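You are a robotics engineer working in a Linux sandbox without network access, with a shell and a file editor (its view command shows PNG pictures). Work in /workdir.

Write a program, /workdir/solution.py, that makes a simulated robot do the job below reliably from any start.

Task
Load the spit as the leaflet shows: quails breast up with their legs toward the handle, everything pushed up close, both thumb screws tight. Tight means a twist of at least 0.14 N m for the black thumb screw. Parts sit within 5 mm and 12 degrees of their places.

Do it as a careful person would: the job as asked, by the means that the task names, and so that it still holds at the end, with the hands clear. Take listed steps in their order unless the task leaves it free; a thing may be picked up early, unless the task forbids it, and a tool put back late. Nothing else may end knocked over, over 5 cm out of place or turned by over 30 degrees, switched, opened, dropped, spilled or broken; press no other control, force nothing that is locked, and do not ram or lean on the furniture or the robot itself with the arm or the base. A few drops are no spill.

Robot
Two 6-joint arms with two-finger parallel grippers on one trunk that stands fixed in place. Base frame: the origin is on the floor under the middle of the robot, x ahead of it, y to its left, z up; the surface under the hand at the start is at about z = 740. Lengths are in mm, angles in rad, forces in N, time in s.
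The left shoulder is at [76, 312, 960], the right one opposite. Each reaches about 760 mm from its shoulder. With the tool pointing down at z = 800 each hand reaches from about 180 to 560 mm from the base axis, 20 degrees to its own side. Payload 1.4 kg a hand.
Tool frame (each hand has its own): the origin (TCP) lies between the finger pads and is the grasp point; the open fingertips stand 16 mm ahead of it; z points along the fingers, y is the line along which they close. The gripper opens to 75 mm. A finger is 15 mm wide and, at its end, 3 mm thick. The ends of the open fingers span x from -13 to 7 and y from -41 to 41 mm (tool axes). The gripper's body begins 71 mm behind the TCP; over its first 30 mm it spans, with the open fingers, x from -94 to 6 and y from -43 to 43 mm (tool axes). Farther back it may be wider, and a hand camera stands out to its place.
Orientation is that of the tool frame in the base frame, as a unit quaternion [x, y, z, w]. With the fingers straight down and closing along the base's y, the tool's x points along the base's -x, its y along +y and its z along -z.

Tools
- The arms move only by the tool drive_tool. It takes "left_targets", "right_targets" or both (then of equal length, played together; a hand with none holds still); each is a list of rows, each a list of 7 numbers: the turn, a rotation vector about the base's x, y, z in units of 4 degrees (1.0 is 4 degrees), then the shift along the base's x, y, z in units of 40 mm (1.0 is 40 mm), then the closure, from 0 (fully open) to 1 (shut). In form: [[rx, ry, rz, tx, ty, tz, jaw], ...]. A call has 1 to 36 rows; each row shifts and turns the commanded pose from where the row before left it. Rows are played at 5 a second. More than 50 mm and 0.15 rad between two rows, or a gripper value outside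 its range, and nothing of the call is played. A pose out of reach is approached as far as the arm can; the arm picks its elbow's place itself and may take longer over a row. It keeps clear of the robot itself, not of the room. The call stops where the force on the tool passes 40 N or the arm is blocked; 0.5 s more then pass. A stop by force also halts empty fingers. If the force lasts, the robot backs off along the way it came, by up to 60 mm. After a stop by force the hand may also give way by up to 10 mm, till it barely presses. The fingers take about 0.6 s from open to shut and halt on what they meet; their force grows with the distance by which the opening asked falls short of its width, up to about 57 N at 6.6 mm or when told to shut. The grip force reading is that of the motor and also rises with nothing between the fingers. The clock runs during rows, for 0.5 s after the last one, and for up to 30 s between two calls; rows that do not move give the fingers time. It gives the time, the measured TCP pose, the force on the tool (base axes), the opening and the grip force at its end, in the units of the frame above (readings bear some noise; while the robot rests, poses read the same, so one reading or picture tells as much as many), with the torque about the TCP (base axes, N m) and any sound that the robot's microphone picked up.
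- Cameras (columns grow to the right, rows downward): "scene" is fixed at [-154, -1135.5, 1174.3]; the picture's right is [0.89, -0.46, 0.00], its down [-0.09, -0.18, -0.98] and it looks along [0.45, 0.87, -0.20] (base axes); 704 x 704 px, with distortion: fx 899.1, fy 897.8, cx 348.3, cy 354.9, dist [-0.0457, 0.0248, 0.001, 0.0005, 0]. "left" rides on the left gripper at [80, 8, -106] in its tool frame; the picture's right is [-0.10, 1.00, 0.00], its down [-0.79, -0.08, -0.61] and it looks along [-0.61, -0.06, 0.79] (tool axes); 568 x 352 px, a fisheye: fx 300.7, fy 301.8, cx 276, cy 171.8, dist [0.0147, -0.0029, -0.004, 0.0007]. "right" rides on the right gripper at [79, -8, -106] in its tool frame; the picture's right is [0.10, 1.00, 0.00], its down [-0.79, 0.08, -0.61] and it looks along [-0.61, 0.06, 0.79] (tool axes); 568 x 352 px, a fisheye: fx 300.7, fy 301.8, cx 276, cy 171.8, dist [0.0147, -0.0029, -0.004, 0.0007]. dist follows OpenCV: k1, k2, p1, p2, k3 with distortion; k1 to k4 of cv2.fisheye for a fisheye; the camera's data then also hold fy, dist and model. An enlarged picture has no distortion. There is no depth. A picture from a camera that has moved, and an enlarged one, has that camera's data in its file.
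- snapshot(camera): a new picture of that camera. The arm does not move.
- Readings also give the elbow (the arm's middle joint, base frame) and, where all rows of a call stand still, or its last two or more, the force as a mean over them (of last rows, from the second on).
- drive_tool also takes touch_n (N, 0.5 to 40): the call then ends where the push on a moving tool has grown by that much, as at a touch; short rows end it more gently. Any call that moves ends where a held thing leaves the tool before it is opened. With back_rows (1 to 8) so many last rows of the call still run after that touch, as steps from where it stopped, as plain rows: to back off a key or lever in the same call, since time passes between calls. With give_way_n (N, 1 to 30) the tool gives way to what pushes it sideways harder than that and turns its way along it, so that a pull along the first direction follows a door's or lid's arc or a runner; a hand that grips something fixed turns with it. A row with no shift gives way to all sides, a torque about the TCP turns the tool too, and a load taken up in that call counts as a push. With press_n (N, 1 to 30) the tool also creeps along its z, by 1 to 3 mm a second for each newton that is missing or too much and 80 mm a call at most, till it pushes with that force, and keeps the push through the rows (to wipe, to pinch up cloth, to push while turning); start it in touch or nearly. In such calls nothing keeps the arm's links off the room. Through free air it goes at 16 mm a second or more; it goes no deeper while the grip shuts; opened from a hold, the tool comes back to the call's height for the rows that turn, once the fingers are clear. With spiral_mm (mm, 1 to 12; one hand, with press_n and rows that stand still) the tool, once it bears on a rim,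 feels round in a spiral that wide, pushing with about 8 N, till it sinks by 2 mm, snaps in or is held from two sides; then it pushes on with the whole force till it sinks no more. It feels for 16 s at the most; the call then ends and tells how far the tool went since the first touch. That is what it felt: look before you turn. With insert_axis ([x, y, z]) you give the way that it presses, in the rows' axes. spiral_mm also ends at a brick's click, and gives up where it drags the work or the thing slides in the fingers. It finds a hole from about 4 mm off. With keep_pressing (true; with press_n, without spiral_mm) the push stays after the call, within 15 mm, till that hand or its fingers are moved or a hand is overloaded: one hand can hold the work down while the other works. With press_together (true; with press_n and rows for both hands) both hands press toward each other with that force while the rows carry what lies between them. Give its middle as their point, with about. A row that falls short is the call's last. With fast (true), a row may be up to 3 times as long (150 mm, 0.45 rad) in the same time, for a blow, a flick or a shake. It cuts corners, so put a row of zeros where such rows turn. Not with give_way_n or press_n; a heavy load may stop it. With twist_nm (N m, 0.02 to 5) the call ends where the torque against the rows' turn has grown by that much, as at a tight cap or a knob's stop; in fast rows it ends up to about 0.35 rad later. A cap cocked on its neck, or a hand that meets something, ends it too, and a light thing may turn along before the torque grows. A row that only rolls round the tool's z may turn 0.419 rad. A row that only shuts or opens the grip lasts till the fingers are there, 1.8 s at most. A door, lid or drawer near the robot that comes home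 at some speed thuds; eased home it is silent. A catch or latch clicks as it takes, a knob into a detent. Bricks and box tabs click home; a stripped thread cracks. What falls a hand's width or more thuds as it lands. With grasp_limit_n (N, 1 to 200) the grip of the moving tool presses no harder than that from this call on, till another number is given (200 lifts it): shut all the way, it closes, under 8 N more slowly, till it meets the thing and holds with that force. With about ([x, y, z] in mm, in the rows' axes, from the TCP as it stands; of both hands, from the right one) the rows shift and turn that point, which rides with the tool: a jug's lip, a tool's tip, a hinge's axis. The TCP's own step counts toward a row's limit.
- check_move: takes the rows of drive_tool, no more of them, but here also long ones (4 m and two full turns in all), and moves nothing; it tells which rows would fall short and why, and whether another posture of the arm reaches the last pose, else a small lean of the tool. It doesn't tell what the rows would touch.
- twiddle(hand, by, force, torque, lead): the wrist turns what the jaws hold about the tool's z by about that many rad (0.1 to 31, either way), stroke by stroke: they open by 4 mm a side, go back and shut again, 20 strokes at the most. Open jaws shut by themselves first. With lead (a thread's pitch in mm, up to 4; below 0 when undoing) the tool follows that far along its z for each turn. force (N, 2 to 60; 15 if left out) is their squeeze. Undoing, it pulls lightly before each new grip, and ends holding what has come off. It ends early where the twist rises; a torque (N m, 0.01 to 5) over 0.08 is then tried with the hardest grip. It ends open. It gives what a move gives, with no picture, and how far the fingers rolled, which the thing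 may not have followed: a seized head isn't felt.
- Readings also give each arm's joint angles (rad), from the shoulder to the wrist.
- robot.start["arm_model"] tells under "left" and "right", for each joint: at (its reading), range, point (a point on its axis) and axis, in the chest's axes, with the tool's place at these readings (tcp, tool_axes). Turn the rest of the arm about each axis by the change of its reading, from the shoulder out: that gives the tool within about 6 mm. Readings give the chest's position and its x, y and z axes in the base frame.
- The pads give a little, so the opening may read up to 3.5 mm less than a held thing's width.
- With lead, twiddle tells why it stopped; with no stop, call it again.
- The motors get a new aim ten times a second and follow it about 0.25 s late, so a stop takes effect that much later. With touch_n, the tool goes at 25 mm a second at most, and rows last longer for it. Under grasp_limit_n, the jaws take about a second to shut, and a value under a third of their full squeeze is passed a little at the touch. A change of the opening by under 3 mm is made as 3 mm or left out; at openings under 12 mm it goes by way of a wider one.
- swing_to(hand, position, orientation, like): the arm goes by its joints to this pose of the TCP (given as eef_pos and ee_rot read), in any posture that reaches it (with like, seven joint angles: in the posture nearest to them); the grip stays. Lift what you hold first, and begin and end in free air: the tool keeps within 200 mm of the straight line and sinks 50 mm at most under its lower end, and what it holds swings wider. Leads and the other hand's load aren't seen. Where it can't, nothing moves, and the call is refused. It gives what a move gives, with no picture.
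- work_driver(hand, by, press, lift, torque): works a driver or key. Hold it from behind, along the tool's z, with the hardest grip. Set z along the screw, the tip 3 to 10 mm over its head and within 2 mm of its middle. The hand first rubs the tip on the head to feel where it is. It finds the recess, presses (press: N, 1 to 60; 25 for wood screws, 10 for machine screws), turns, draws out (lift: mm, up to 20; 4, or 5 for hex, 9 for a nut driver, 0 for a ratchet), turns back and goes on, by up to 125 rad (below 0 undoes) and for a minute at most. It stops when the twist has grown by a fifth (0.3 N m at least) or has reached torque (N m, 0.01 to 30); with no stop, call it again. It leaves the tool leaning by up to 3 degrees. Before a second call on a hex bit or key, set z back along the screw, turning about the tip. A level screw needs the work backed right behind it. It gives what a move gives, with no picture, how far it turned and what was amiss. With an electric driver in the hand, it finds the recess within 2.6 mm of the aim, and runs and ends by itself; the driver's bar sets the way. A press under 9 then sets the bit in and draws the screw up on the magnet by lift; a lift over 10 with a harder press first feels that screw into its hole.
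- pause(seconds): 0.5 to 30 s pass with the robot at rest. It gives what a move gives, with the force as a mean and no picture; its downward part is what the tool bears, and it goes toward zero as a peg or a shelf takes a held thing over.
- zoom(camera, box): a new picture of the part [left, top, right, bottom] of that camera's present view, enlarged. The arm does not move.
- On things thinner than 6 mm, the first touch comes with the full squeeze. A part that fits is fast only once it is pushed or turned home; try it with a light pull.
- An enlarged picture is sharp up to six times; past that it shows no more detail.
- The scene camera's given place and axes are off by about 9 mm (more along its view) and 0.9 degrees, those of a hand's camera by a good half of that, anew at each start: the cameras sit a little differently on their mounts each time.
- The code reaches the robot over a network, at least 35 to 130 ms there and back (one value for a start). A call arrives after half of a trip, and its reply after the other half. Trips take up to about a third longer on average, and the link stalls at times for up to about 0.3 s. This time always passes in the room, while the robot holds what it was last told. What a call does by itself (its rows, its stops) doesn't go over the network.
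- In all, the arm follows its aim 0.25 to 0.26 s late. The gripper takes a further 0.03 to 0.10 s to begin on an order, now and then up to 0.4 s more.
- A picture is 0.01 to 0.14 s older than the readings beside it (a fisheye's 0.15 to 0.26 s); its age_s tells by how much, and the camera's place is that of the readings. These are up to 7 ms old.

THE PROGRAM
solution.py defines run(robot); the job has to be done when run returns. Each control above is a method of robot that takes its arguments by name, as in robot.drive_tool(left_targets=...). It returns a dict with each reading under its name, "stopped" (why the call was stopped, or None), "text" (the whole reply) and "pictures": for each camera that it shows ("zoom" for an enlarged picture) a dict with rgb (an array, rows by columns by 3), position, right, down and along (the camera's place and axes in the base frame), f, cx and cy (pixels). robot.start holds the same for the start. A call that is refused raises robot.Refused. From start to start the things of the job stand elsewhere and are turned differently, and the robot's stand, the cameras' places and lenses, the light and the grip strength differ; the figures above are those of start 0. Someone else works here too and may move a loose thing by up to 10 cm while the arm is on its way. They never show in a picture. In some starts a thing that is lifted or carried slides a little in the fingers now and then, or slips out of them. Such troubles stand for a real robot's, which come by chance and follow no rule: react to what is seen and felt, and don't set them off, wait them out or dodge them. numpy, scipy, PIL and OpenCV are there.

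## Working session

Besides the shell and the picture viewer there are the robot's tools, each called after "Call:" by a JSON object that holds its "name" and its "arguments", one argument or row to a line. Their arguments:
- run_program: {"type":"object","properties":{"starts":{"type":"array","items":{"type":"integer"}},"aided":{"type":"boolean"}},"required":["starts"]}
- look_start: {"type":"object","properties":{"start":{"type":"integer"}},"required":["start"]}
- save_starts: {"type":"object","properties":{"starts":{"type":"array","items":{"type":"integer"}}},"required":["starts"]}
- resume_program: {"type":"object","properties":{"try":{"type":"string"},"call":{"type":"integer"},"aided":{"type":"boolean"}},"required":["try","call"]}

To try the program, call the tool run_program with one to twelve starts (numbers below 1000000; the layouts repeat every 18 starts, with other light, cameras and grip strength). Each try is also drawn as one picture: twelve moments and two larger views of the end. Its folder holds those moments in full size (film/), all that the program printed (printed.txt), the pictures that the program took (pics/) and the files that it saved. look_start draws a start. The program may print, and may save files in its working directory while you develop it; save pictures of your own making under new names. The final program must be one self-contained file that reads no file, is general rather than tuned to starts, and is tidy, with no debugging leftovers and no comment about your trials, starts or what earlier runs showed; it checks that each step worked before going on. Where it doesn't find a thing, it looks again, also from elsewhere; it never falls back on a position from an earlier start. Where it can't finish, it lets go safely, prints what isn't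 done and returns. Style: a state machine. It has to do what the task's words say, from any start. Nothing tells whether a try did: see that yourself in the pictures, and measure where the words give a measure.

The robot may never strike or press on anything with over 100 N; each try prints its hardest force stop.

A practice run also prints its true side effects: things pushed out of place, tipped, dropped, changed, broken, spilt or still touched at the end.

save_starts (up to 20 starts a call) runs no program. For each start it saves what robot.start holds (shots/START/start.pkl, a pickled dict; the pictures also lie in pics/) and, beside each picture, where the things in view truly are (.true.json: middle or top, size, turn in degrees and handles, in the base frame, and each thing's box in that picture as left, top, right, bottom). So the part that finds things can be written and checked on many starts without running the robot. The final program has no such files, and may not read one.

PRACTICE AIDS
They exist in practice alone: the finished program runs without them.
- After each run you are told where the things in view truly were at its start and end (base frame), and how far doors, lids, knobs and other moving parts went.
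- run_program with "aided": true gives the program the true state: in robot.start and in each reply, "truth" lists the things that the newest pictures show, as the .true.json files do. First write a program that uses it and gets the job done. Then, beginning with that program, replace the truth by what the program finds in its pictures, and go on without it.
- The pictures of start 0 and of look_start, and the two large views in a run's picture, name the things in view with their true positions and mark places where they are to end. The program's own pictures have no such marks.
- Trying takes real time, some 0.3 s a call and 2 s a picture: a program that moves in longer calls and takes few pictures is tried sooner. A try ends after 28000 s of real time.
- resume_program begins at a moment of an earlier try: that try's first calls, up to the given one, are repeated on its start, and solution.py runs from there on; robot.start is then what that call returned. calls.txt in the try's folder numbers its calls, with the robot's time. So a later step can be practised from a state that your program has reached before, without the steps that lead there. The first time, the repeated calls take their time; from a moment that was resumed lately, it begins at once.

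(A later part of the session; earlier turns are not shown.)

```bash
cd /workdir && cat src/k_rod.py
```

```text
# ---------------------------------------------------------------------------
# Working along the rod (s: mm from the collar)
# ---------------------------------------------------------------------------
Step = collections.namedtuple("Step", "name seat flip entry")
Step.__doc__ = """entry: how far before its seat a part meets the tines or the quail before it."""
LEAFLET_STEPS = [Step("bearing", 12, UNTURNED, 0), Step("end fork", 35, UNTURNED, 0), Step("quail", 93, UNTURNED, 35),
                 Step("double fork", 147, UNTURNED, 20), Step("quail", 201, UNTURNED, 35),
                 Step("double fork", 255, UNTURNED, 20), Step("quail", 309, UNTURNED, 35),
                 Step("end fork", 367, HALF_TURN, 20), Step("handle", 428, UNTURNED, 0)]
QUAIL_REAR_WALLS, QUAIL_SAG, TIPPED = 29.0, 1.5, 0.2


class Loader(Finder):
    """Threading parts onto the rod and pushing them home."""

    def __init__(self, robot):
        super().__init__(robot)
        self.loaded = []

    @property
    def along(self):
        return self.rod.T[:3, 0]

    def slot(self, s, aside=0.0, height=0.0):
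        return self.rod.T @ pose(None, (s, aside, height))

    def on_rod(self, T):
        return inverse(self.rod.T) @ T

    def station(self, T):
        return self.on_rod(T)[0, 3]

    def roll(self, T):
        return np.arcsin(self.on_rod(T)[2, 1])

    def across_sight(self, eye):
        return unit(np.cross(eye - self.rod.place, self.along))

    def rod_error(self, view, s, covers):
        """How far across the line of sight a view shows the rod from its known place."""
        stations = np.arange(max(s - 130, 2), min(s + 130, self.length - POINT_LENGTH), 1.5)
        across, shifts = self.across_sight(view.eye), np.arange(-22, 23) * 0.25
        eye, scores, lines = apply(inverse(self.rod.T), view.eye), -0.004 * shifts ** 2, 0
        for corner in square(0, 4, 4):
            points = apply(self.rod.T, stations[:, None] * EX + corner)
            keep = view.shows(view.project(points), 4) & ((eye * corner).max() > 20)
            for thing in covers:
                keep[keep] = ~thing.hides(points[keep], view.eye, 1.5)
            if keep.sum() >= 7:
                pixels = view.project(points[keep, None] + shifts[:, None] * across)
                normals = unit(view.project(points[keep] + self.along) - view.project(points[keep]))[:, ::-1] * [1, -1]
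                slopes = sample(view.slopes(max(0.9, 0.3 * view.scale(points[keep].mean(0)))), pixels)
                strength = norm(np.einsum("nskc,nk->nsc", slopes.reshape(*pixels.shape, 3), normals))
                crest = strength / np.maximum(cv2.dilate(strength, np.ones((1, 7), np.uint8)), 1e-6)
                scores += (crest ** 2 * strength ** 2 / (strength ** 2 + FAINT_EDGE ** 2)).mean(0)
                lines += 1
        return across * shifts[scores.argmax()] * (lines > 1 and scores.max() > 0.45 * lines)

    def sight(self, arm, threaded):
        """Measures where the held part is against the rod, and takes the difference into the grasp."""
        view = self.check_hold(arm, may_pivot=not threaded)
        T = arm.held_pose
        T = shifted(T, -self.rod_error(view, self.station(T), self.loaded + [Thing("", arm.held.shape, T)]))
        if threaded:
            inward = np.cross(self.along, self.across_sight(view.eye))
            T = shifted(T, inward * (-0.8 * QUAIL_SAG - self.on_rod(T)[2, 3]) / inward[2])
        arm.grasp = inverse(T) @ arm.tool

    def anchor(self, arm):
        """Takes into the grasp that the rod runs through the middle of the held part."""
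        T = arm.held_pose
        arm.grasp = inverse(pose(T[:3, :3], self.slot(self.station(T))[:3, 3])) @ arm.tool

    def stops(self, step):
        """Where a part waits before the point, and where it is safely on the rod."""
        lead = -apply(step.flip, kind_of(step.name).shape.corners)[:, 0].min()
        return self.length + lead + 22, max(self.length - 32, step.seat)

    def can_pass(self, arm, tool, width, name, margin=0.09):
        """Whether a hand at work on the rod reaches a pose, can draw back from it, and clears what lies on the table."""
        ignored = [thing for thing in self.world.things if thing.low[2] > TABLE + 40 or thing is arm.held or
                   (name == "handle" and thing.name in PARTS)]
        return all(arm.reach(backed(tool, back), margin) is not None for back in (0, 25)) and \
            self.world.gap(hand_at(tool, width + 8), ignored, 5.0) > 2.5

    def rod_mounts(self, step):
        kind, mounts = kind_of(step.name), []
        waiting, safe = self.stops(step)
        for arm, option in itertools.product(self.arms, kind.mounts):
            if all(self.can_pass(arm, self.slot(s) @ option.T, option.width, step.name, 0.1)
                   for s in np.linspace(waiting, safe - 8, 4)):
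                flips = [step.flip @ alike for alike in kind.alike]
                mounts += [Mount(arm, option._replace(T=inverse(flip) @ option.T), flip) for flip in flips]
        return mounts

    def thread(self, arm, step, flip):
        """Brings the held part over the rod's point."""
        waiting, safe = self.stops(step)
        mouth = self.length + kind_of(step.name).half
        self.go(arm, self.slot(waiting) @ flip @ arm.grasp)
        for lift, roll in ((0, 0), (2.5, 0.1), (-2.5, -0.1)):
            arm.glide(self.slot(mouth + 9) @ flip @ arm.grasp)
            self.sight(arm, False)
            start = self.slot(mouth + 5, 0, lift) @ pose(turn(roll * EX)) @ flip @ arm.grasp
            arm.glide(start, 5)
            arm.settle(start, 1.3, 4, [self.along])
            if arm.slide(start, -self.along, 28, 4, 10) > 24:
                arm.slide(self.slot(mouth - 23) @ flip @ arm.grasp, -self.along, mouth - 23 - safe, 6, 25)
                if self.station(arm.held_pose) < safe + 15:
                    return
        raise Trouble("the %s does not go onto the rod" % step.name)

    def farthest(self, arm, option, width, name, s, goal):
        """How far toward the goal an arm can take a grip, given in the rod's frame."""
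        while s > goal and self.can_pass(arm, self.slot(max(s - 4, goal)) @ option, width, name):
            s -= 4
        return max(s, goal)

    def best_reach(self, thing, options, s, goal):
        """The arm and the grip that get a part farthest toward the goal, and how far that is."""
        skip, ranked = [self.rod, thing] + self.loaded, []
        for arm, option in itertools.product(self.arms, options):
            cost = grip_cost(self.world, arm, self.slot(s), option, skip)
            if np.isfinite(cost):
                end = self.farthest(arm, option.T, option.width, thing.name, s, goal)
                if self.world.gap(hand_at(self.slot(end) @ option.T, option.width + 8), skip, 3.0) > 2:
                    ranked.append((cost + 0.04 * (end - goal) + (end > goal), len(ranked), arm, option, end))
        if not ranked or min(ranked)[4] > max(s - 8, goal):
            raise Trouble("no hand reaches the %s on the rod" % thing.name)
        return min(ranked)[2:]

    def regrip(self, thing, step, flip):
        """Takes hold of a part that is on the rod; returns the arm."""
        seen, s, soft = thing.T, self.station(thing.T), step.name == "quail"
        arm, option, _ = self.best_reach(thing, kind_of(step.name).mounts, s, min(s, step.seat - 6))
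        option = option._replace(T=inverse(flip) @ option.T, spare=18 if soft or s > step.seat + 22 else 9)
        thing.put(self.slot(s, *self.on_rod(seen)[1:3, 3] * soft) @ flip)
        self.take(arm, thing, option, look=False)
        if soft:
            arm.grasp = inverse(seen) @ arm.tool
            self.sight(arm, True)
        else:
            arm.grasp = option.T
        return arm

    def upright(self, arm, flip):
        """The held part's turn in the rod's frame, set straight; a quail that has tipped keeps its roll."""
        roll = self.roll(arm.held_pose)
        return pose(turn(roll * EX)) if arm.held.name == "quail" and abs(roll) > TIPPED else flip

    def carry(self, arm, step, flip):
        """Takes the held part along the rod; tells whether this hand can go on to its seat."""
        soft, s = step.name == "quail", self.station(arm.held_pose)
        if not soft:
            self.anchor(arm)
        elif abs(self.roll(arm.held_pose)) > TIPPED:
            return False
        end = self.farthest(arm, flip @ arm.grasp, arm.width, step.name, s, step.seat - 6)
        stop = max(end, step.seat + (step.entry + 8 if step.entry else -6 if step.name == "handle" else 16))
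        if s > stop + 3:
            arm.slide(self.slot(s, 0, -QUAIL_SAG * soft) @ flip @ arm.grasp, -self.along, s - stop, 6, free=s - step.seat)
        return end <= step.seat + (-2 if soft else 6) and self.station(arm.held_pose) < stop + 10

    def tines_aside(self, distance):
        """How far to the side the last part loaded points, at a distance behind its middle."""
        T = self.on_rod(self.loaded[-1].T)
        return T[1, 3] * (self.loaded[-1].name == "quail") + distance * T[1, 0] / T[0, 0]

    def spike(self, arm, step):
        """Pushes the held quail onto the tines before it and up to its seat, feeling to both sides if need be."""
        first, aside = step.seat + step.entry + 6, 0.0
        if self.station(arm.held_pose) > first - 16:
            for offset in (0, 2.2, -2.2, 4.4, -4.4, 1.1, -1.1, 6.6, -6.6):
                aim = self.slot(first, self.tines_aside(44) + offset, -QUAIL_SAG)
                arm.glide(aim @ arm.grasp, 6)
                if offset in (0, 4.4, 1.1):
                    self.sight(arm, True)
                arm.settle(aim @ arm.grasp, 0.9, 4, [self.along, EZ])
                if arm.slide(aim @ arm.grasp, -self.along, 22, 3, 11) > 18:
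                    aside = 0.5 * offset
                    break
            else:
                raise Trouble("the tines do not go into the quail")
        arm.grasp = pose(None, aside * EY) @ arm.grasp
        s = self.station(arm.held_pose)
        arm.slide(self.slot(s, 0, -QUAIL_SAG) @ arm.grasp, -self.along, s - step.seat + 8, 4, 12)

    def stab(self, arm, step, flip):
        """Pushes the held fork's tines into the quail before it, as far as the finger between them allows."""
        first = step.seat + step.entry + 6
        for offset in (0, 2, -2, 4, -4, 1, -1):
            pointing = pose(turn(-np.clip((self.tines_aside(QUAIL_REAR_WALLS) + offset) / 42, -0.12, 0.12) * EZ - 0.015 * EY))
            self.anchor(arm)
            arm.glide(self.slot(first) @ pointing @ flip @ arm.grasp, 6)
            self.anchor(arm)
            start = self.slot(first) @ pointing @ flip @ arm.grasp
            arm.settle(start, 0.9, 4, self.rod.T[:3, :3].T)
            self.anchor(arm)
            start = self.slot(first) @ pointing @ flip @ arm.grasp
            if arm.slide(start, -self.along, first - step.seat - 7, 3, 10) > first - step.seat - 12:
                return
        raise Trouble("the tines do not go into the quail")

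    def leave_on_rod(self, arm, flip, seated):
        """Lets go of a part on the rod. A quail tips unless it is first set down on the rod's middle."""
        soft = arm.held.name == "quail"
        if soft:
            arm.glide(shifted(arm.tool, -2.5 * EZ), 3, load=np.r_[np.zeros(5), -1.0])
            if not seated:
                self.sight(arm, True)
            s, _, height = self.on_rod(arm.held_pose)[:3, 3]
            goal = self.slot(s, -0.8 * arm.tool[:3, 2] @ self.rod.T[:3, 1], height) @ self.upright(arm, flip) @ arm.grasp
            if norm(difference(goal, arm.tool)[3:]) > 3:
                arm.glide(goal, 4)
            arm.settle(goal, 1.2, 3, [self.along])
        self.let_go(arm, 22 if soft else 6 if seated else 10)

    def push_home(self, thing, step, flip, force):
        """Pushes a part along the rod with the tips of the shut fingers until it stops."""
        for _ in range(3):
            s = self.station(thing.T) + 8
            arm, option, end = self.best_reach(thing, fingertips(step.name), s, step.seat - 9)
            start = self.slot(s) @ option.T
            self.use(arm, 0)
            self.go(arm, backed(start, 25))
            arm.glide(start, 8)
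            arm.settle(start, 1.5, 3, [self.along])
            got = arm.slide(start, -self.along, s - end, force, 12, free=s - step.seat - 3)
            thing.put(self.slot(s - got) @ flip)
            arm.withdraw(7 * self.along - 4 * arm.tool[:3, 2])
            arm.withdraw(-25 * arm.tool[:3, 2])
            if got < s - end - 3 or end < step.seat - 4:
                return

    def measure_on_rod(self, things, reach=8):
        """Looks at neighbouring parts on the rod; the last of them may be reach mm from where it is thought to be."""
        ends = [self.station(things[0].T) - kind_of(things[0].name).half,
                self.station(things[-1].T) + kind_of(things[-1].name).half]
        middle, size = self.slot(np.mean(ends))[:3, 3], ends[1] - ends[0] + 60 + 2 * reach
        covers = list(dict.fromkeys(self.loaded + things))
        views = self.close_views(middle, size, 2, covers + [self.rod], wishes=[unit(self.rod.T[:3, 1] - 1.1 * EZ), -EZ])
        for view in views:
            view.T = shifted(view.T, -self.rod_error(view, np.mean(ends), covers))
        for thing in things[::-1]:
            soft, seen = thing.name == "quail", self.on_rod(thing.T)
            flip = max((a @ b for a in (UNTURNED, HALF_TURN) for b in QUARTER_ROLLS), key=lambda T: np.trace(T.T @ seen))
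            guesses = [self.slot(seen[0, 3], -15 * roll * soft, -QUAIL_SAG * soft) @ pose(turn(yaw * EZ) @ turn(roll * EX)) @ flip
                       for yaw in (0, -0.08, 0.08) for roll in ((0, -0.4, 0.4) if soft else (0,))]
            self.world.screen(views, thing.place, view_size(thing) / 2, [thing] + [self.rod] * soft)
            T, found = locate(thing.name, guesses, grid([reach, 4 * soft, 0], 1.0) @ self.rod.T[:3, :3].T, views,
                              (0.1, 0.02, 0.07, 4, 3 if soft else 0.5, 1 if soft else 0.5))
            if found < 0.75 * kind_of(thing.name).sure:
                raise Missing("the %s is not seen on the rod" % thing.name)
            thing.put(T)

    def sits_level(self, thing):
        T = self.on_rod(thing.T)
        return thing.name != "quail" or (abs(self.roll(thing.T)) < TIPPED and abs(T[1, 3]) < 3.8 and abs(T[1, 0]) < 0.14)
```

```bash
cd /workdir && cat src/a_base.py src/b_robot.py
```

```text
"""Loads a quail spit with a two-armed robot, as the leaflet shows."""
import collections
import contextlib
import copy
import functools
import itertools

import cv2
import numpy as np
from scipy.linalg import block_diag
from scipy.spatial.transform import Rotation

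# ---------------------------------------------------------------------------
# Geometry helpers (mm, rad; poses are 4 x 4 matrices)
# ---------------------------------------------------------------------------
EX, EY, EZ = np.eye(3)
deg = np.radians


def turn(vector):
    return cv2.Rodrigues(np.asarray(vector, float))[0]


def turn_vector(matrix):
    return Rotation.from_matrix(matrix).as_rotvec()


def pose(rotation=None, position=(0, 0, 0)):
    T = np.eye(4)
    if rotation is not None:
        T[:3, :3] = rotation
    T[:3, 3] = position
    return T


def inverse(T):
    return pose(T[:3, :3].T, -T[:3, :3].T @ T[:3, 3])


def apply(T, points):
    return np.asarray(points, float) @ T[:3, :3].T + T[:3, 3]


def shifted(T, shift):
    return pose(T[:3, :3], T[:3, 3] + shift)


def turned(T, vector, about):
    """T turned by a rotation vector about a point, both in the base frame."""
    R = turn(vector)
    return pose(R @ T[:3, :3], about + R @ (T[:3, 3] - about))


def difference(A, B):
    """Rotation vector and shift that lead from pose B to pose A."""
    return np.r_[turn_vector(A[:3, :3] @ B[:3, :3].T), A[:3, 3] - B[:3, 3]]


def between(A, B, share):
    d = difference(B, A) * share
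    return pose(turn(d[:3]) @ A[:3, :3], A[:3, 3] + d[3:])


def unit(v):
    v = np.asarray(v, float)
    return v / np.maximum(np.linalg.norm(v, axis=-1, keepdims=True), 1e-12)


def norm(v):
    return np.linalg.norm(v, axis=-1)


def skew(v):
    return np.cross(np.eye(3), v[..., None, :])


def axes_from(y, z):
    """Rotation with the given z axis and its y axis as near as can be to y."""
    z = unit(z)
    x = unit(np.cross(y, z))
    return np.c_[x, np.cross(z, x), z]


class Trouble(Exception):
    """A step did not work out."""


class Missing(Trouble):
    """A part is not where it was thought to be."""


class Dropped(Missing):
    """A part has left the fingers."""


class Stuck(Exception):
    """There is no point in trying on."""


# ---------------------------------------------------------------------------
# Arm kinematics (side: +1 left, -1 right)
# ---------------------------------------------------------------------------
JOINT_LOW = np.array([-2.583, -1.536, 0.035, -1.536, 0.035, -2.059])
JOINT_HIGH = np.array([3.019, 2.059, 3.054, 1.536, 3.107, 2.059])
UPPER_ARM, FOREARM, ELBOW_BEND, WRIST_LINK = 264.0, 252.24, 0.2402, 74.1
WRIST_TO_TCP = np.array([44.0, 0.0, 166.3])


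def shoulder(side):
    return np.array([60.0, 300.0 * side, 960.0])


def chain(q, side):
    """Tool pose, and a point on each joint's axis with that axis."""
    out = np.array([np.cos(q[0]), -side * np.sin(q[0]), 0.0])
    across = np.array([-out[1], out[0], 0.0])

    def link(angle):
        return out * np.sin(angle) + EZ * np.cos(angle)

    pitch = q[1] + q[2] + q[3]
    p0 = shoulder(side)
    p1 = p0 + 20 * out
    p2 = p1 + UPPER_ARM * link(q[1])
    p3 = p2 + FOREARM * link(q[1] + q[2] - ELBOW_BEND)
    p4 = p3 + WRIST_LINK * link(pitch)
    swing = link(pitch - np.pi / 2)
    R = np.array([-swing, across, link(pitch)]).T
    R = turn(swing * side * (q[4] - np.pi / 2)) @ R @ turn(-side * q[5] * EZ)
    axes = np.array([-side * EZ, across, across, across, side * swing, -side * R[:, 2]])
    return pose(R, p4 + R @ WRIST_TO_TCP), np.array([p0, p1, p2, p3, p4, p4]), axes


def forward(q, side):
    return chain(q, side)[0]


def jacobian(q, side):
    """Rows: turn (rad) and shift (mm) of the tool for each joint."""
    T, points, axes = chain(q, side)
    return np.r_[axes.T, np.cross(axes, T[:3, 3] - points).T]


def solve_joints(T, side):
    """Joint angles for a tool pose, or None beyond the arm's length."""
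    R = T[:3, :3]
    wrist = T[:3, 3] - R @ WRIST_TO_TCP - shoulder(side)
    heading = np.arctan2(wrist[1], wrist[0])
    out = np.array([np.cos(heading), np.sin(heading), 0.0])
    z = R[:, 2]
    pitch = np.arctan2(z @ out, z[2]) % (2 * np.pi)
    swing = EZ * np.sin(pitch) - out * np.cos(pitch)
    u = wrist @ out - 20 - WRIST_LINK * np.sin(pitch)
    v = wrist[2] - WRIST_LINK * np.cos(pitch)
    c = (u * u + v * v - UPPER_ARM ** 2 - FOREARM ** 2) / (2 * UPPER_ARM * FOREARM)
    if abs(c) > 1:
        return None
    elbow = np.arccos(c)
    lean = np.arctan2(u, v) - np.arctan2(FOREARM * np.sin(elbow), UPPER_ARM + FOREARM * c)
    sideways = np.clip(z[1] * out[0] - z[0] * out[1], -1, 1)
    return np.array([-side * heading, lean, elbow + ELBOW_BEND, pitch - lean - elbow - ELBOW_BEND,
                     np.pi / 2 + side * np.arcsin(sideways),
                     -side * np.arctan2(swing @ R[:, 1], -swing @ R[:, 0])])


def wrist_load(q, side):
    """Gravity's torque (N m) on the wrist joints; the joints give a little under it."""
    T, points, axes = chain(q, side)
    moments = np.cross(points[4] + 65 * T[:3, 2] - points, -9.3e-3 * EZ)
    return (axes * moments).sum(1) * [0, 0, 0, 1, 1, 0]


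# ---------------------------------------------------------------------------
# Cameras
# ---------------------------------------------------------------------------
class View:
    """A picture with the calibrated pose of its camera."""

    def __init__(self, picture, T):
        self.rgb = picture["rgb"]
        self.T = T
        self.focal = np.array([picture["f"], picture.get("fy", picture["f"])], float)
        self.centre = np.array([picture["cx"], picture["cy"]], float)
        self.dist = picture["dist"] if picture.get("model") == "fisheye" else None
        self.size = np.array(self.rgb.shape[1::-1])
        self.blind = np.zeros(self.rgb.shape[:2], bool)
        self.screens = []

    @property
    def eye(self):
        return self.T[:3, 3]

    def scale(self, point):
        """Pixels to a millimetre at a point."""
        return self.focal[0] / norm(point - self.eye)

    def slopes(self, blur):
        """Change of log brightness over one blur width: along columns and rows, for each colour."""
        return self._slopes(2 ** (round(2 * np.log2(blur)) / 2))

    @functools.lru_cache(maxsize=10)
    def _slopes(self, blur):
        smooth = cv2.GaussianBlur(np.log(self.rgb.astype(np.float32) + 25), (0, 0), blur)
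        return np.concatenate([cv2.Sobel(smooth, -1, *way, ksize=1, scale=blur / 2) for way in ((1, 0), (0, 1))], 2)

    def _fisheye(self, angle):
        return 1 + sum(k * angle ** (2 * i + 2) for i, k in enumerate(self.dist))

    def project(self, points):
        local = (np.asarray(points, float) - self.eye) @ self.T[:3, :3]
        if self.dist is None:
            scale = 1 / np.maximum(local[..., 2], 1e-3)
        else:
            radius = np.maximum(norm(local[..., :2]), 1e-9)
            angle = np.minimum(np.arctan2(radius, local[..., 2]), 1.5)
            scale = angle * self._fisheye(angle) / radius
        return local[..., :2] * scale[..., None] * self.focal + self.centre

    def local_rays(self, pixels):
        xy = (np.asarray(pixels, float) - self.centre) / self.focal
        if self.dist is None:
            return unit(np.concatenate([xy, np.ones_like(xy[..., :1])], -1))
        radius = angle = np.maximum(norm(xy), 1e-9)
        for _ in range(5):
            angle = radius / self._fisheye(angle)
        return np.concatenate([xy * (np.sin(angle) / radius)[..., None], np.cos(angle)[..., None]], -1)

    def rays(self, pixels):
        return self.local_rays(pixels) @ self.T[:3, :3].T

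    def on_level(self, pixels, z):
        rays = self.rays(pixels)
        return self.eye + rays * ((z - self.eye[2]) / np.minimum(rays[..., 2], -1e-3))[..., None]

    def cover(self, things, above=0.0, border=1.2):
        """Marks the part of the picture that things take up as blind, but for pieces that are not above a height."""
        mask = self.blind.astype(np.uint8)
        for thing in things:
            for corners in thing.shape.pieces:
                corners = apply(thing.T, corners)
                if ((corners - self.eye) @ self.T[:3, 2]).min() > 10 and corners[:, 2].max() > above:
                    hull = cv2.convexHull(np.clip(self.project(corners), -9000, 9000).astype(np.int32))
                    cv2.fillConvexPoly(mask, hull, 1)
                    cv2.polylines(mask, [hull], True, 1, 1 + int(2 * border * self.scale(thing.place)))
        self.blind = mask > 0

    def shows(self, pixels, border=2):
        """Which pixels lie in the picture and are not hidden by the hand."""
        inside = ((pixels >= border) & (pixels < self.size - 1 - border)).all(-1)
        index = np.where(inside[..., None], np.rint(pixels), 0).astype(int)
        return inside & ~self.blind[index[..., 1], index[..., 0]]


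def camera_pose(picture):
    axes = np.array([picture["right"], picture["down"], picture["along"]], float).T
    return pose(Rotation.from_matrix(axes).as_matrix(), picture["position"])


# ---------------------------------------------------------------------------
# Arms: soft joints with friction and backlash, driven through Cartesian rows
# ---------------------------------------------------------------------------
FRICTION_LAG = np.array([0.010, 0.023, 0.020, 0.021, 0.018, 0.013])
BACKLASH = deg([0.19, 0.07, 0.0, 0.04, 0.09, 0.08])
STIFFNESS = np.array([75.0, 75.0, 75.0, 10.0, 10.0, 10.0])
WRIST_GIVE = deg(0.55)
FULL_OPENING = 75.0


class Arm:
    """One arm. Its poses and joint angles are the true ones, after calibration."""

    def __init__(self, robot, name, side):
        self.robot, self.name, self.side = robot, name, side
        self.motors = np.delete(robot.start["arm_model"][name]["at"], 2)
        self.command = forward(self.motors, side)
        self.aim = self.motors.copy()
        self.wide_picture = robot.start["pictures"][name]
        self.nominal_mount = inverse(self.command) @ camera_pose(self.wide_picture)
        self.set_calibration(np.zeros(19))
        self.play = np.zeros(6)
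        self.lag = np.array([FRICTION_LAG, -FRICTION_LAG])
        self.way, self.taut, self.strain = np.zeros(6), np.zeros(6), np.zeros(6)
        self.opening = self.width = FULL_OPENING
        self.torque = np.zeros(3)
        self.stopped, self.in_step, self.rested = None, True, False
        self.held, self.grasp, self.held_width, self.unladen_lag = None, None, 0.0, self.lag.copy()

    def set_calibration(self, values):
        """Six joint offsets, the camera's mount, the shoulder's pose and the amount of backlash."""
        self.calibration, self.offsets, self.slack = values, values[:6], 1 + values[18]
        self.mount = self.nominal_mount @ pose(turn(values[6:9]), values[9:12])
        self.base = shifted(turned(np.eye(4), values[12:15], shoulder(self.side)), values[15:18])

    def joints_for(self, motors, play):
        q = motors + self.offsets + play * self.slack
        return q + WRIST_GIVE * wrist_load(q, self.side)

    def motors_for(self, q):
        return q - self.offsets - WRIST_GIVE * wrist_load(q, self.side)

    def tool_at(self, q):
        return self.base @ forward(q, self.side)

    @property
    def q(self):
        return self.joints_for(self.motors, self.play)

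    @property
    def tool(self):
        return self.tool_at(self.q)

    @property
    def held_pose(self):
        return self.tool @ inverse(self.grasp)

    def reach(self, T, margin=0.07):
        """Joint angles for a tool pose, or None if a joint would be near its end."""
        q = solve_joints(inverse(self.base) @ T, self.side)
        if q is None or q[2] < ELBOW_BEND + 0.22 + 2 * margin:
            return None
        motors = q - self.offsets
        return q if min((motors - JOINT_LOW).min(), (JOINT_HIGH - motors).min()) > margin else None

    # -- readings
    def read(self, reply):
        motors = np.delete(reply[self.name + "_joint angles"], 2)
        self.play = np.clip(self.play - (motors - self.motors), -BACKLASH, BACKLASH)
        self.motors = motors
        self.width, self.torque = reply[self.name + "_width"], np.array(reply[self.name + "_torque"])
        self.stopped, self.rested = reply["stopped"], False

    def rest(self):
        """The joints creep on for a moment after a move, and pictures lag."""
        if not self.rested:
            self.read(self.robot.pause(seconds=0.5))
            self.rested = True

    def lose_aim(self, reason):
        """After a stop the robot aims at where the arm stands; that is known only roughly until the next swing."""
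        self.stopped, self.in_step = reason, False
        self.aim, self.taut, self.strain = self.motors.copy(), np.zeros(6), np.zeros(6)
        self.command = forward(self.aim, self.side)

    def regain_aim(self):
        """Gives the robot an absolute aim, so that its rows count from a known pose again."""
        self.aim, self.taut = np.clip(self.motors, JOINT_LOW + 0.03, JOINT_HIGH - 0.03), np.zeros(6)
        self.command = forward(self.aim, self.side)
        try:
            self.read(self.robot.swing_to(hand=self.name, position=self.command[:3, 3].tolist(),
                                          orientation=Rotation.from_matrix(self.command[:3, :3]).as_quat().tolist(),
                                          like=np.insert(self.aim, 2, 0).tolist()))
            self.in_step = True
        except self.robot.Refused:
            pass

    def snapshot(self):
        self.rest()
        return self._view(self.robot.snapshot(camera=self.name)["pictures"][self.name])

    def zoom(self, point, size):
        """Enlarged picture of about so many mm round a point."""
        self.rest()
        wide = View(self.wide_picture, self.tool @ self.mount)
        half = np.clip(wide.focal[0] * size / 2 / norm(point - wide.eye), 40, wide.size[1] / 2 - 1)
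        middle = np.clip(wide.project(point), half, wide.size - half - 0.01)
        box = [float(v) for v in np.r_[middle - half, middle + half]]
        return self._view(self.robot.zoom(camera=self.name, box=box)["pictures"]["zoom"])

    def _view(self, picture):
        view = View(picture, self.tool @ self.mount)
        view.cover(hand_at(self.tool, self.width))
        return view

    # -- rows
    def aims_along(self, path, load=None):
        """Motor aims that make the joints follow a path in spite of their friction and backlash.

        load is the torque (N m) and force (N) that the tool is to exert by the end of the path."""
        aims = []
        previous = start = self.q
        lead = self.aim - self.strain - self.motors - self.play * self.slack
        first_strain, self.strain = self.strain, np.zeros(6)
        if load is not None:
            self.strain = jacobian(path[-1], self.side).T @ (load * [1, 1, 1, 1e-3, 1e-3, 1e-3]) / STIFFNESS
        for i, q in enumerate(path):
            moves = np.abs(q - previous) > 0.0011
            self.way = np.where(moves, np.sign(q - previous), self.way)
            self.taut = np.where((self.way == self.taut) & (np.abs(q - start) < 0.15), self.taut, 0)
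            lag = np.where(self.way > 0, self.lag[0], self.lag[1]) - 0.003 * self.way * (self.taut == 0)
            lead = np.where(moves, lag + self.way * BACKLASH * self.slack, lead)
            previous = np.where(moves, q, previous)
            strain = first_strain + (self.strain - first_strain) * (i + 1) / len(path)
            aims.append(self.motors_for(previous) + lead + strain)
        return aims

    def rows_to(self, aims, openings):
        """Rows of drive_tool that lead through the motor aims."""
        rows = []
        for aim, opening in zip(aims, openings):
            aim = np.clip(aim, JOINT_LOW + 0.01, JOINT_HIGH - 0.01)
            aim[2] = max(aim[2], ELBOW_BEND + 0.12)
            size = difference(forward(aim, self.side), self.command)
            count = int(max(norm(size[:3]) / 0.135, norm(size[3:]) / 45)) + 1
            for share in np.arange(1, count + 1) / count:
                T = forward(self.aim + (aim - self.aim) * share, self.side)
                step = difference(T, self.command)
                closure = float(np.clip(1 - opening / FULL_OPENING, 0, 1))
                rows.append([*map(float, step[:3] / deg(4)), *map(float, step[3:] / 40), closure])
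                self.command = T
            self.aim, self.opening = aim, opening
        return rows

    def learn_lag(self, before):
        """Notes how far each joint stays behind its aim after a move in free air."""
        lead, step = self.aim - self.motors, self.motors - before
        usual = np.array([FRICTION_LAG, -FRICTION_LAG])
        for j in np.flatnonzero(self.way):
            side = 0 if self.way[j] > 0 else 1
            if step[j] * self.way[j] > 0.001:
                self.lag[side, j], self.taut[j] = lead[j], self.way[j]
            elif (lead[j] - self.lag[side, j]) * self.way[j] > -0.002:
                self.lag[side, j], self.taut[j] = lead[j] + 0.0005 * self.way[j], self.way[j]
        self.lag = np.clip(self.lag, usual - 0.02, usual + 0.02)

    # -- paths
    def joint_path(self, goal, start=None):
        start = self.q if start is None else start
        marks = [forward(start + (goal - start) * s, self.side) for s in np.linspace(0, 1, 5)]
        steps = np.array([difference(b, a) for a, b in zip(marks, marks[1:])])
        rows = max(norm(steps[:, :3]).sum() / 0.12, norm(steps[:, 3:]).sum() / 39, np.abs(goal - start).max() / 0.15)
        return [start + (goal - start) * s for s in eased(rows)]

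    def straight_path(self, goal, step=12.0, start=None):
        start = self.tool if start is None else start
        d = difference(goal, start)
        rows = max(norm(d[3:]) / step, norm(d[:3]) * 200 / step)
        path = [self.reach(between(start, goal, s), 0.02) for s in eased(rows)]
        if any(q is None for q in path):
            raise Trouble("a straight move leaves the reach of the %s arm" % self.name)
        return path

    # -- moves
    def follow(self, path, load=None, opening=None, **options):
        opening = self.opening if opening is None else opening
        before = self.motors
        aims = self.aims_along(path, load)
        drive({self: self.rows_to(aims + aims[-1:], itertools.repeat(opening))}, **options)
        if load is None and not self.stopped:
            self.learn_lag(before)
        if self.held and self.stopped:
            self.read(self.robot.pause(seconds=1.0) | {"stopped": self.stopped})
        if self.held and self.width < 0.6 * self.held_width:
            thing, self.held = self.held, None
            thing.put(self.held_pose)
            raise Dropped("the %s has slipped out of the %s hand" % (thing.name, self.name))

    def settle(self, goal, tolerance=1.0, tries=6, loose=()):
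        """Works the tool onto a pose, moving as few joints as will do, since each one sticks and slips.

        Along the directions in loose the place matters little. Returns the miss that is left."""
        weights = np.diag([90.0, 90.0, 90.0, 1.0, 1.0, 1.0])
        for direction in loose:
            weights[3:, 3:] -= 0.75 * np.outer(direction, direction)
        for attempt in range(tries + 1):
            miss = weights @ difference(goal, self.tool)
            if norm(miss) < tolerance or attempt == tries:
                return norm(miss)
            effects = weights @ jacobian(self.q, self.side)
            options = []
            for chosen in itertools.product((0, 1), repeat=6):
                step = np.linalg.lstsq(effects * chosen, miss, rcond=1e-6)[0]
                scatter = np.where(np.sign(step) == self.taut, 0.0018, 0.003) + np.maximum(0.004 - np.abs(step), 0)
                options.append((norm(miss - effects @ step) ** 2 + ((effects * chosen * scatter) ** 2).sum(), step))
            self.follow([self.q + min(options[1:], key=lambda option: option[0])[1]])

    def glide(self, goal, step=12.0, **options):
        self.follow(self.straight_path(goal, step), **options)

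    def slide(self, start, direction, distance, limit, step=10.0, free=0.0):
        """Moves the tool along a line from the pose start, pushing with at most limit N. Returns how far it got.

        Up to the distance free nothing is expected in the way."""
        force, stuck = 0.0, False
        done = (self.tool[:3, 3] - start[:3, 3]) @ direction
        while done < distance - 1.2:
            ahead = min(done + (3 if stuck else np.clip(free - done, step, 70)), distance)
            self.follow(self.straight_path(shifted(start, ahead * direction), np.clip((ahead - done) / 3, 5, 20)),
                        load=np.r_[0, 0, 0, force * direction])
            before, done = done, (self.tool[:3, 3] - start[:3, 3]) @ direction
            stuck = done - before < 0.3 * (ahead - before)
            if not self.in_step:
                self.regain_aim()
                break
            if stuck and force >= limit:
                break
            force = np.clip(force + (0.5 * limit if stuck else 0.15 * (ahead - done)), 0, limit)
        if force > 1:
            self.follow([self.q], load=np.zeros(6))
        return done

    def relax(self):
        """Takes the strain out of the joints, so that the hand stays put when it lets go."""
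        self.strain, self.taut = np.zeros(6), np.zeros(6)
        drive({self: self.rows_to([self.motors + np.clip(self.lag.mean(0), -0.008, 0.008)], [self.opening])})

    def withdraw(self, shift):
        """Moves the tool by as much of a shift as the arm can reach."""
        for share in np.linspace(1, 0.1, 10):
            if self.reach(shifted(self.tool, share * shift), 0.03) is not None:
                return self.glide(shifted(self.tool, share * shift), 8)

    def set_fingers(self, opening, **options):
        drive({self: self.rows_to([self.aim], [opening])}, **options)


def eased(rows):
    """Shares of a way, one for each row, that start and end gently."""
    count = int(np.ceil(rows)) + (2 if rows > 2 else 0)
    speed = np.minimum(1, np.minimum(np.arange(1, count + 1), np.arange(count, 0, -1) - 0.4) / 2.2)
    return np.cumsum(speed) / speed.sum() if count > 1 else np.ones(1)


def drive(rows_of, **options):
    """Plays rows for one arm or both."""
    count = max(map(len, rows_of.values()))
    padded = {arm: rows + [[0.0] * 6 + rows[-1][6:]] * (count - len(rows)) for arm, rows in rows_of.items()}
    robot = next(iter(rows_of)).robot
    for first in range(0, count, 36):
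        reply = robot.drive_tool(**{arm.name + "_targets": rows[first:first + 36] for arm, rows in padded.items()},
                                 **options)
        for arm in rows_of:
            arm.read(reply)
        if reply["stopped"] or any("out of reach" in key for key in reply):
            for arm in rows_of:
                arm.lose_aim(reply["stopped"] or "out of reach")
            break
    return reply
```

```bash
cd /workdir && cat src/f_world.py src/g_parts.py src/h_plans.py
```

```text
# ---------------------------------------------------------------------------
# The room as far as it is known, and moves that keep clear of it
# ---------------------------------------------------------------------------
class Thing:
    def __init__(self, name, shape, T):
        self.name, self.shape = name, shape
        self.put(T)

    def put(self, T):
        self.T = T
        corners = apply(T, self.shape.corners)
        self.low, self.high = corners.min(0), corners.max(0)

    @property
    def place(self):
        return self.T[:3, 3]

    def hides(self, points, eye, grow=-0.3):
        into = inverse(self.T)
        return self.shape.hides(apply(into, points), apply(into, eye), grow)

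    def gap(self, other, enough):
        if (self.low > other.high + enough).any() or (other.low > self.high + enough).any():
            return enough
        T = inverse(self.T) @ other.T
        return min(self.shape.clearance(apply(T, other.shape.hull), enough),
                   other.shape.clearance(apply(inverse(T), self.shape.hull), enough))


def hand_at(T, opening):
    return [Thing("finger", FINGERS[side], T @ pose(None, EY * side * opening / 2)) for side in (1, -1)] + [
        Thing("palm", PALM, T)]


PARKED = np.array([-0.95, -0.1, 1.85, 1.3, 1.57, -0.5])
READY = np.array([-0.1, -0.05, 1.75, 1.2, 1.57, 0.0])
ROOMY, TABLE = 14.0, 740.0


class World:
    def __init__(self):
        self.things = [Thing("robot", ROBOT_BASE, np.eye(4))]

    def named(self, *names):
        return [thing for thing in self.things if thing.name in names]

    def gap(self, pieces, skip=(), enough=ROOMY):
        """The least distance from the pieces to the things that are not skipped."""
        least = enough
        for thing in self.things:
            if thing not in skip:
                for piece in pieces:
                    least = min(least, piece.gap(thing, max(least, 0.0)))
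        return least

    def arm_gap(self, arm, q, enough=ROOMY):
        """The room round a hand and its load; height above the table counts for less, as things may be moved on it."""
        T = arm.tool_at(q)
        pieces = hand_at(T, arm.width)
        if arm.held:
            pieces.append(Thing(arm.held.name, arm.held.shape, T @ inverse(arm.grasp)))
        return self.gap(pieces, (arm.held,), min(enough, 0.35 * (min(piece.low[2] for piece in pieces) - TABLE)))

    def route(self, arm, goal):
        """Joint postures that lead to the goal with room to spare."""
        ends = [arm.q, goal]
        stops = ends + [READY]
        for q in ends:
            T = arm.tool_at(q)
            inward = unit((shoulder(arm.side) - T[:3, 3]) * [1, 1, 0])
            for shift in (-50 * T[:3, 2], 50 * EZ + 15 * inward, 120 * EZ + 50 * inward, 30 * EZ + 90 * inward):
                stops.append(arm.reach(shifted(T, shift)))
        stops = [q for q in stops if q is not None]
        room = [min(ROOMY, self.arm_gap(arm, q)) for q in stops]
        usable = [k for k in range(2, len(stops)) if room[k] > min(room[:2]) - 1]

        def length(a, b):
            return norm((stops[a] - stops[b]) * [500, 500, 400, 250, 200, 110])

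        @functools.cache
        def clear(a, b):
            way = length(a, b)
            for share in np.linspace(0, 1, int(way / 22) + 3)[1:-1]:
                needed = min(ROOMY, room[a] + 0.08 * way * share, room[b] + 0.08 * way * (1 - share)) - 1
                if self.arm_gap(arm, stops[a] + (stops[b] - stops[a]) * share) < needed:
                    return False
            return True

        ways = [(0, *via, 1) for count in range(4) for via in itertools.permutations(usable, count)]
        for way in sorted(ways, key=lambda way: sum(60 + length(a, b) for a, b in zip(way, way[1:]))):
            if all(clear(a, b) for a, b in zip(way, way[1:])):
                return [stops[k] for k in way]
        raise Trouble("no clear way for the %s arm" % arm.name)

    def travel(self, arm, goal):
        for _ in range(3):
            stops = self.route(arm, goal)
            arm.follow([q for a, b in zip(stops, stops[1:]) for q in arm.joint_path(b, start=a)])
            if arm.in_step:
                return
            arm.regain_aim()
        raise Trouble("the %s arm does not get to where it is sent" % arm.name)

    def hidden(self, point, eye, target):
        near = point + 22 * unit(eye - point)
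        return any(thing.hides(near[None], eye, 3)[0] for thing in self.things if thing not in target)

    def screen(self, views, point, radius, target=()):
        """Tells the views which things may hide part of what lies round a point."""
        for view in views:
            line = np.linspace(point, view.eye, 12)
            view.screens = [thing for thing in self.things if thing not in target and
                            ((line > thing.low - radius) & (line < thing.high + radius)).all(1).any()]
        return views

    def viewpoint(self, arm, point, target=(), unlike=(), distance=190.0, wish=None):
        """A posture in which the hand's camera sees a point: about along wish, or else not along the lines in unlike."""
        options = []
        for roll, tilt, toward in itertools.product(np.arange(-2.4, 2.5, 0.4), (0.0, 0.3, 0.6, 0.9), np.arange(8) * np.pi / 4):
            R = turn(tilt * np.array([np.cos(toward), np.sin(toward), 0])) @ turn(roll * EZ) @ np.diag([-1.0, 1, -1])
            line = R @ arm.mount[:3, :3] @ unit([0, -0.27, 1])
            if wish is None:
                cost = 6 * max([line @ other - 0.7 for other in unlike] + [0]) + 4 * max(line[2] + 0.75, 0)
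            else:
                cost = 3 * norm(line - wish)
            for far in (1.0, 1.35, 1.8) if cost < 2.5 and (tilt or not toward) else ():
                eye = point - line * distance * far
                q = arm.reach(pose(R, eye - R @ arm.mount[:3, 3]), 0.1)
                if q is not None:
                    options.append((cost + 0.25 * norm(q - arm.q) + 1.2 * far, q, eye))
        for _, q, eye in sorted(options, key=lambda option: option[0]):
            if self.arm_gap(arm, q, 20) >= 20 and not self.hidden(point, eye, target):
                return q
        raise Trouble("the %s hand finds no place to look from" % arm.name)


# ---------------------------------------------------------------------------
# The parts and the ways to hold them
# ---------------------------------------------------------------------------
Grip = collections.namedtuple("Grip", "T width cost spare", defaults=(18.0,))
Grip.__doc__ = """T: the tool's pose in the part's frame; spare: how much wider than the part the fingers open."""
Hold = collections.namedtuple("Hold", "middle axis round width cost")
Hold.__doc__ = """A place to grip: the fingers close along the axis, or across it where the place is round."""
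Kind = collections.namedtuple("Kind", "shape rests half squeeze sure alike holds mounts")
Kind.__doc__ = """rests: its poses on a table, the usual one first; half: half its length on the rod; sure: the share
of its edges that tells it is there; alike: turns that leave it the same; mounts: grips for putting it on the spit."""
UNTURNED, HALF_TURN = np.eye(4), pose(turn(np.pi * EZ))
QUARTER_ROLLS = [pose(turn(k * np.pi / 2 * EX)) for k in range(4)]
SCREW_REACH, BOSS_TOP, APPROACH = 34.0, 21.0, 30.0


def grip(closing, approach, depth, width, cost=0.0, through=(0, 0, 0)):
    """The fingertips end depth mm past the point through."""
    R = axes_from(closing, approach)
    return Grip(pose(R, through + (depth - 16) * R[:, 2]), width, cost)


def corner_grips(width):
    """The fingers close along the rod, above it and on the robot's side of it, clear of the rod and the tines."""
    found = []
    for tilt in (0.3, 0.42, 0.54, 0.66, 0.76, 0.9, 1.05):
        approach = np.array([0, np.sin(tilt), -np.cos(tilt)])
        depth = max(5.2 * (np.sin(tilt) + np.cos(tilt)) + 0.5, 10.5 * np.sin(tilt) + 2.3)
        found.append(grip(-EX, approach, -depth, width, abs(tilt - 0.5), 2 * np.cross(-EX, approach)))
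    return found


def side_grips(width, depth, rolls, through, spare=18.0):
    """The fingers close across the rod; way -1 has the camera on the stand's side."""
    return [grip(turn(roll * EX) @ EY * -way, turn(roll * EX) @ turn(lean * EY) @ -EZ, depth, width,
                 min(roll, 0.8) + abs(lean) + 0.1 * way, through)._replace(spare=spare)
            for way in (1, -1) for roll in rolls for lean in (0.0, 0.3, -0.3, 0.6)]


def fingertips(name):
    """Shut fingers that push on the back of a part with their tips."""
    options = []
    for option in corner_grips(0):
        T = backed(shifted(option.T, (kind_of(name).half + 3.2) * EX), -9 if name == "handle" else 0)
        options.append(option._replace(T=turned(T, -0.22 * T[:3, 0], apply(T, (0, 0, 16))), spare=0))
    return options


def knob_grip(tilt):
    """In the screw's frame: the fingers hold the knob and lean by tilt from the screw's axis."""
    return grip(-EY, np.cos(tilt) * EX - np.sin(tilt) * EZ, 5, 24.5, 0.5 * tilt)


def standing(knob, azimuth):
    """Pose of an upright screw whose knob grips point toward the azimuth."""
    back = -np.array([np.cos(azimuth), np.sin(azimuth), 0.0])
    return pose(np.c_[-EZ, np.cross(back, -EZ), back], knob)


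def tine_holds(*places):
    return [Hold((x, y, 0), EX, True, 3, 2.0) for x in places for y in (-10.5, 10.5)]


def resting(height, vector=(0, 0, 0)):
    return pose(turn(vector), height * EZ)


@functools.cache
def kind_of(name):
    middle, flips, square_turn = (0, 0, 0), (UNTURNED, HALF_TURN), np.pi / 2
    if name == "bearing":
        return Kind(BEARING, [resting(15), resting(12, square_turn * EY)], 12, 30, 0.45,
                    [a @ b for a in QUARTER_ROLLS for b in flips],
                    [Hold(middle, EX, False, 24, 0), Hold(middle, EX, True, 30, 0.3)], corner_grips(24))
    if name == "end fork":
        return Kind(END_FORK, [resting(11), resting(14, square_turn * EX), resting(14, -square_turn * EX),
                               resting(11, -square_turn * EY), pose(turn(0.42 * EY) @ turn(np.pi * EX), 22 * EZ)],
                    11, 40, 0.45, [UNTURNED],
                    [Hold(middle, EY, False, 28, 0), Hold(middle, EX, False, 22, 0.2), Hold((0, 0, 17), EZ, True, 14, 0.8),
                     Hold((21, 0, 0), EY, False, 24, 1.2)] + tine_holds(26, 36), corner_grips(22))
    if name == "double fork":
        return Kind(DOUBLE_FORK, [resting(11), resting(14, square_turn * EX)], 7, 40, 0.45,
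                    [a @ b for a in QUARTER_ROLLS[::2] for b in flips],
                    [Hold(middle, EY, False, 28, 0), Hold(middle, EX, False, 14, 0.2)] +
                    [Hold((x, 0, 0), EY, False, 24, 1.2) for x in (-19, 19)] + tine_holds(-32, -22, 22, 32),
                    corner_grips(14))
    if name == "handle":
        return Kind(HANDLE, [resting(13.3), resting(13.3, np.pi / 4 * EX)], 50, 50, 0.35, QUARTER_ROLLS,
                    [Hold((x, 0, 0), EX, True, 27, abs(x) / 35) for x in (0, -20, 20, -38, 38)],
                    side_grips(27, 7, (0.0, np.pi / 4, square_turn), (8, 0, 0)))
    if name == "quail":
        return Kind(QUAIL, [resting(21.5), resting(27, square_turn * EX), resting(27, -square_turn * EX),
                            resting(31, np.pi * EX)], 47, 16, 0.38, [UNTURNED],
                    [Hold((-6, 0, 1), EY, False, 54, 0), Hold((-6, 0, 5), EX, True, 54, 1.0)],
                    side_grips(56, 13, (0.0, 0.2, 0.35), (-4, 0, 4)) + side_grips(56, 7, (0.42,), (-4, 0, 5), 14) +
                    side_grips(56, 13, (0.55, 0.7, 0.85), (4, 0, 4)))
    return Kind(SCREW, [resting(12.3), resting(13.8, 0.35 * EY), resting(34, square_turn * EY),
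                        resting(7, -square_turn * EY)], 0, 40, 0.45, [pose(turn(k * np.pi / 6 * EX)) for k in range(12)],
                [Hold(middle, EX, True, 24.5, 0), Hold(middle, EX, False, 14, 0.8), Hold((18, 0, 0), EX, True, 11, 0.8)],
                [knob_grip(tilt) for tilt in (0.3, 0.55, 0.8, 0.95, 1.1)])


def view_size(thing):
    return 45 + (thing.shape.high - thing.shape.low).max()


def lying(name):
    """How far a part on the table may stray from a guess of its pose."""
    roll = {"screw": 0.01, "bearing": 0.2, "handle": 0.2}.get(name, 0.03)
    return roll, 0.1 if name == "screw" else 0.03, 0.1, 5, 5, 5


def locate(name, guesses, shifts, views, spread):
    """The pose of a part near one of the guesses, and the share of its edges that were found."""
    spans = (5, 4, 3, 2.5, 2, 1.5, 1.2) if name == "quail" else (3, 2.5, 1.8, 1.2, 0.8)
    return search(kind_of(name).shape, guesses, shifts, views, spread, spans=spans,
                  view_slack=0.9 if len(views) > 1 else 0.05)


def fit_at_spot(name, spot, views, toppled):
    """Share of edges found and pose of the best fit of a part near a spot; if toppled, it may lie any way up."""
    kind, fits = kind_of(name), []
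    for rests in (kind.rests[:1], kind.rests[1:] if toppled else []):
        if rests and not any(found > kind.sure + 0.2 for _, found in fits):
            guesses = [pose(turn(yaw * EZ), spot) @ rest for rest in rests for yaw in np.arange(24) * np.pi / 12]
            fits.append(locate(name, guesses, grid([18 if name in ("screw", "bearing") else 30] * 2 + [10]), views, lying(name)))
            fits.append(locate(name, swung(fits[-1][0], EZ, np.arange(-3, 4) * 0.05), grid([8, 8, 4]), views, lying(name)))
    return max(fits, key=lambda result: result[1])[::-1]


def swung(T, axis, angles, about=None):
    return [turned(T, angle * axis, T[:3, 3] if about is None else about) for angle in angles]


def backed(T, distance):
    return shifted(T, -distance * T[:3, 2])


# ---------------------------------------------------------------------------
# Choosing grips
# ---------------------------------------------------------------------------
Mount = collections.namedtuple("Mount", "arm grip flip")
Mount.__doc__ = """A grip in the part's frame with which an arm can put it on the spit, turned by flip."""
Take = collections.namedtuple("Take", "cost arm grip")
Take.__doc__ = """A grip for moving a part on the table."""


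def grip_cost(world, arm, T, option, skip):
    """How awkward a grip on a thing at T is; infinite if it cannot be done."""
    tool = T @ option.T
    q = arm.reach(tool, 0.08)
    if q is None or tool[2, 2] > -0.33 or arm.reach(backed(tool, APPROACH), 0.08) is None:
        return np.inf
    opening = min(option.width + option.spare, FULL_OPENING)
    pieces = hand_at(tool, opening)
    low = min(piece.low[2] for piece in pieces) - TABLE
    gap = world.gap(pieces + hand_at(tool, option.width)[:2] + hand_at(tool, 0)[:1], skip, 10.0) if low > 1.8 else low
    for distance in (APPROACH, APPROACH / 2):
        gap = world.gap(hand_at(backed(tool, distance), opening), skip, gap) if gap > 2.0 else gap
    if gap <= 2.0:
        return np.inf
    return (option.cost + 0.15 * norm(q - READY) + 0.2 * (10 - gap) + 0.1 * max(6 - low, 0)
            + 1.5 * max(0.9 - q[2] + ELBOW_BEND, 0))


def best_mount(world, thing, T, mounts):
    """The cheapest of the mounts by which the thing can be taken at T, after its cost."""
    options = [(grip_cost(world, mount.arm, T, mount.grip, (thing,)), mount) for mount in mounts]
    return min(options, key=lambda option: option[0], default=(np.inf, None))


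def fitted_grip(thing, hold, R, cost, spare=11.0):
    """The deepest grip with the tool's axes R whose pads both bear on the hold, or None."""
    middle = apply(thing.T, hold.middle)
    x, y, z = ((apply(thing.T, thing.shape.points) - middle) @ R).T
    own = np.abs(y) < hold.width / 2 + 8
    for depth in (9, 6.5, 4, 2, 0, -2, -4, -6):
        back, thick = (np.interp(depth - z, (0, 27, 49, 60), values) for values in ((-7, -34, -67, -96), (3, 8, 15, 21)))
        swept = (z < depth + 1.5) & (x < 6.5) & (x > back - 2)
        borne = y[own & (z < depth - 2.5) & (x < 3.5) & (x > back + 1)]
        if not len(borne) or min(borne.max(), -borne.min()) < (0.46 * hold.width - 0.4 if hold.round else 0.4 * hold.width):
            return None
        width, centre = np.ptp(y[swept & own]), (y[swept & own].max() + y[swept & own].min()) / 2
        tool = pose(R, middle + R @ (-2, centre, depth - 16))
        if width + spare < FULL_OPENING and (np.abs(y - centre) - thick > (width + spare) / 2 + 2)[swept & ~own].all() \
                and min(piece.low[2] for piece in hand_at(tool, width + spare)) > TABLE + 2.5:
            return Grip(inverse(thing.T) @ tool, width, cost + 0.06 * max(4 - depth, 0), spare)
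    return None


def downward_directions():
    for tilt in np.arange(8) * 0.17:
        count = max(1, int(np.sin(tilt) * 30))
        for azimuth in np.arange(count) * 2 * np.pi / count:
            yield np.array([np.sin(tilt) * np.cos(azimuth), np.sin(tilt) * np.sin(azimuth), -np.cos(tilt)])


def ways_to_take(world, arms, thing):
    """Yields grips for moving a part, good ones first, with which it can be laid down in its usual way."""
    kind, options, spins = kind_of(thing.name), [], np.arange(24)[:, None] * np.pi / 12
    ups = np.array([thing.T[:3, :3] @ (kind.rests[0] @ alike)[2, :3] for alike in kind.alike])
    for hold, z in itertools.product(kind.holds, downward_directions()):
        axis = thing.T[:3, :3] @ hold.axis
        tilt = np.arccos(min(-z[2], (-ups @ z).max(), 1))
        across = unit(np.cross(z, axis + 1e-3 * EY))
        closings = across * np.cos(spins) + np.cross(z, across) * np.sin(spins)
        askew = (np.arcsin if hold.round else np.arccos)(np.minimum(np.abs(closings @ axis), 1))
        costs = hold.cost + 2.5 * askew + 0.5 * np.abs(closings[:, 2]) + 0.3 * tilt + 0.5 * tilt ** 2
        usable = (askew < (0.45 if hold.round or thing.name == "quail" else 0.8)) & (tilt < 1.22)
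        options += [(cost, hold, y, z) for cost, y in zip(costs[usable], closings[usable])]
    for cost, hold, y, z in sorted(options, key=lambda option: option[0]):
        R = axes_from(y, z)
        able = [arm for arm in arms if arm.reach(pose(R, apply(thing.T, hold.middle) - 16 * z), 0.06) is not None]
        option = fitted_grip(thing, hold, R, cost) if able else None
        for arm in able if option else ():
            total = grip_cost(world, arm, thing.T, option, (thing,))
            if np.isfinite(total):
                yield Take(total, arm, option)


def free_places(world, thing, near):
    """Yields poses in which a part lies free on the table, the nearest to a point first."""
    kind = kind_of(thing.name)
    for x, y in sorted(itertools.product(range(260, 631, 35), range(-515, 516, 35)), key=lambda spot: norm(spot - near[:2])):
        for yaw in np.arange(12) * np.pi / 6 if cv2.pointPolygonTest(world.border, (x, y), True) > 55 else ():
            T = pose(turn(yaw * EZ), (x, y, TABLE)) @ kind.rests[0]
            if world.gap([Thing("", kind.shape, T)], (thing,), 20.0) >= 20:
                yield T


def plan_transfer(world, later, takes, thing, mounts):
    """One of the takes and a free place on the table at which the thing can be had by one of the mounts.

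    later is the world as it will be by then."""
    best = (np.inf, None, None)
    handy = np.array([400, 150 * np.mean([mount.arm.side for mount in mounts])])
    for count, T in enumerate(free_places(later, thing, handy)):
        if best[0] < min(take.cost + take.grip.cost for take in takes) + 2 + 0.004 * count:
            break
        cost = min(best_mount(later, thing, T, mounts)[0], 8.0)
        for take, alike in itertools.product(takes, kind_of(thing.name).alike):
            if cost + take.cost + take.grip.cost < best[0]:
                total = cost + take.cost + grip_cost(world, take.arm, T @ alike, take.grip, (thing,))
                best = min(best, (total, take, T @ alike), key=lambda entry: entry[0])
    if best[1] is None:
        raise Trouble("there is no place to lay the %s" % thing.name)
    return best[1:]
```

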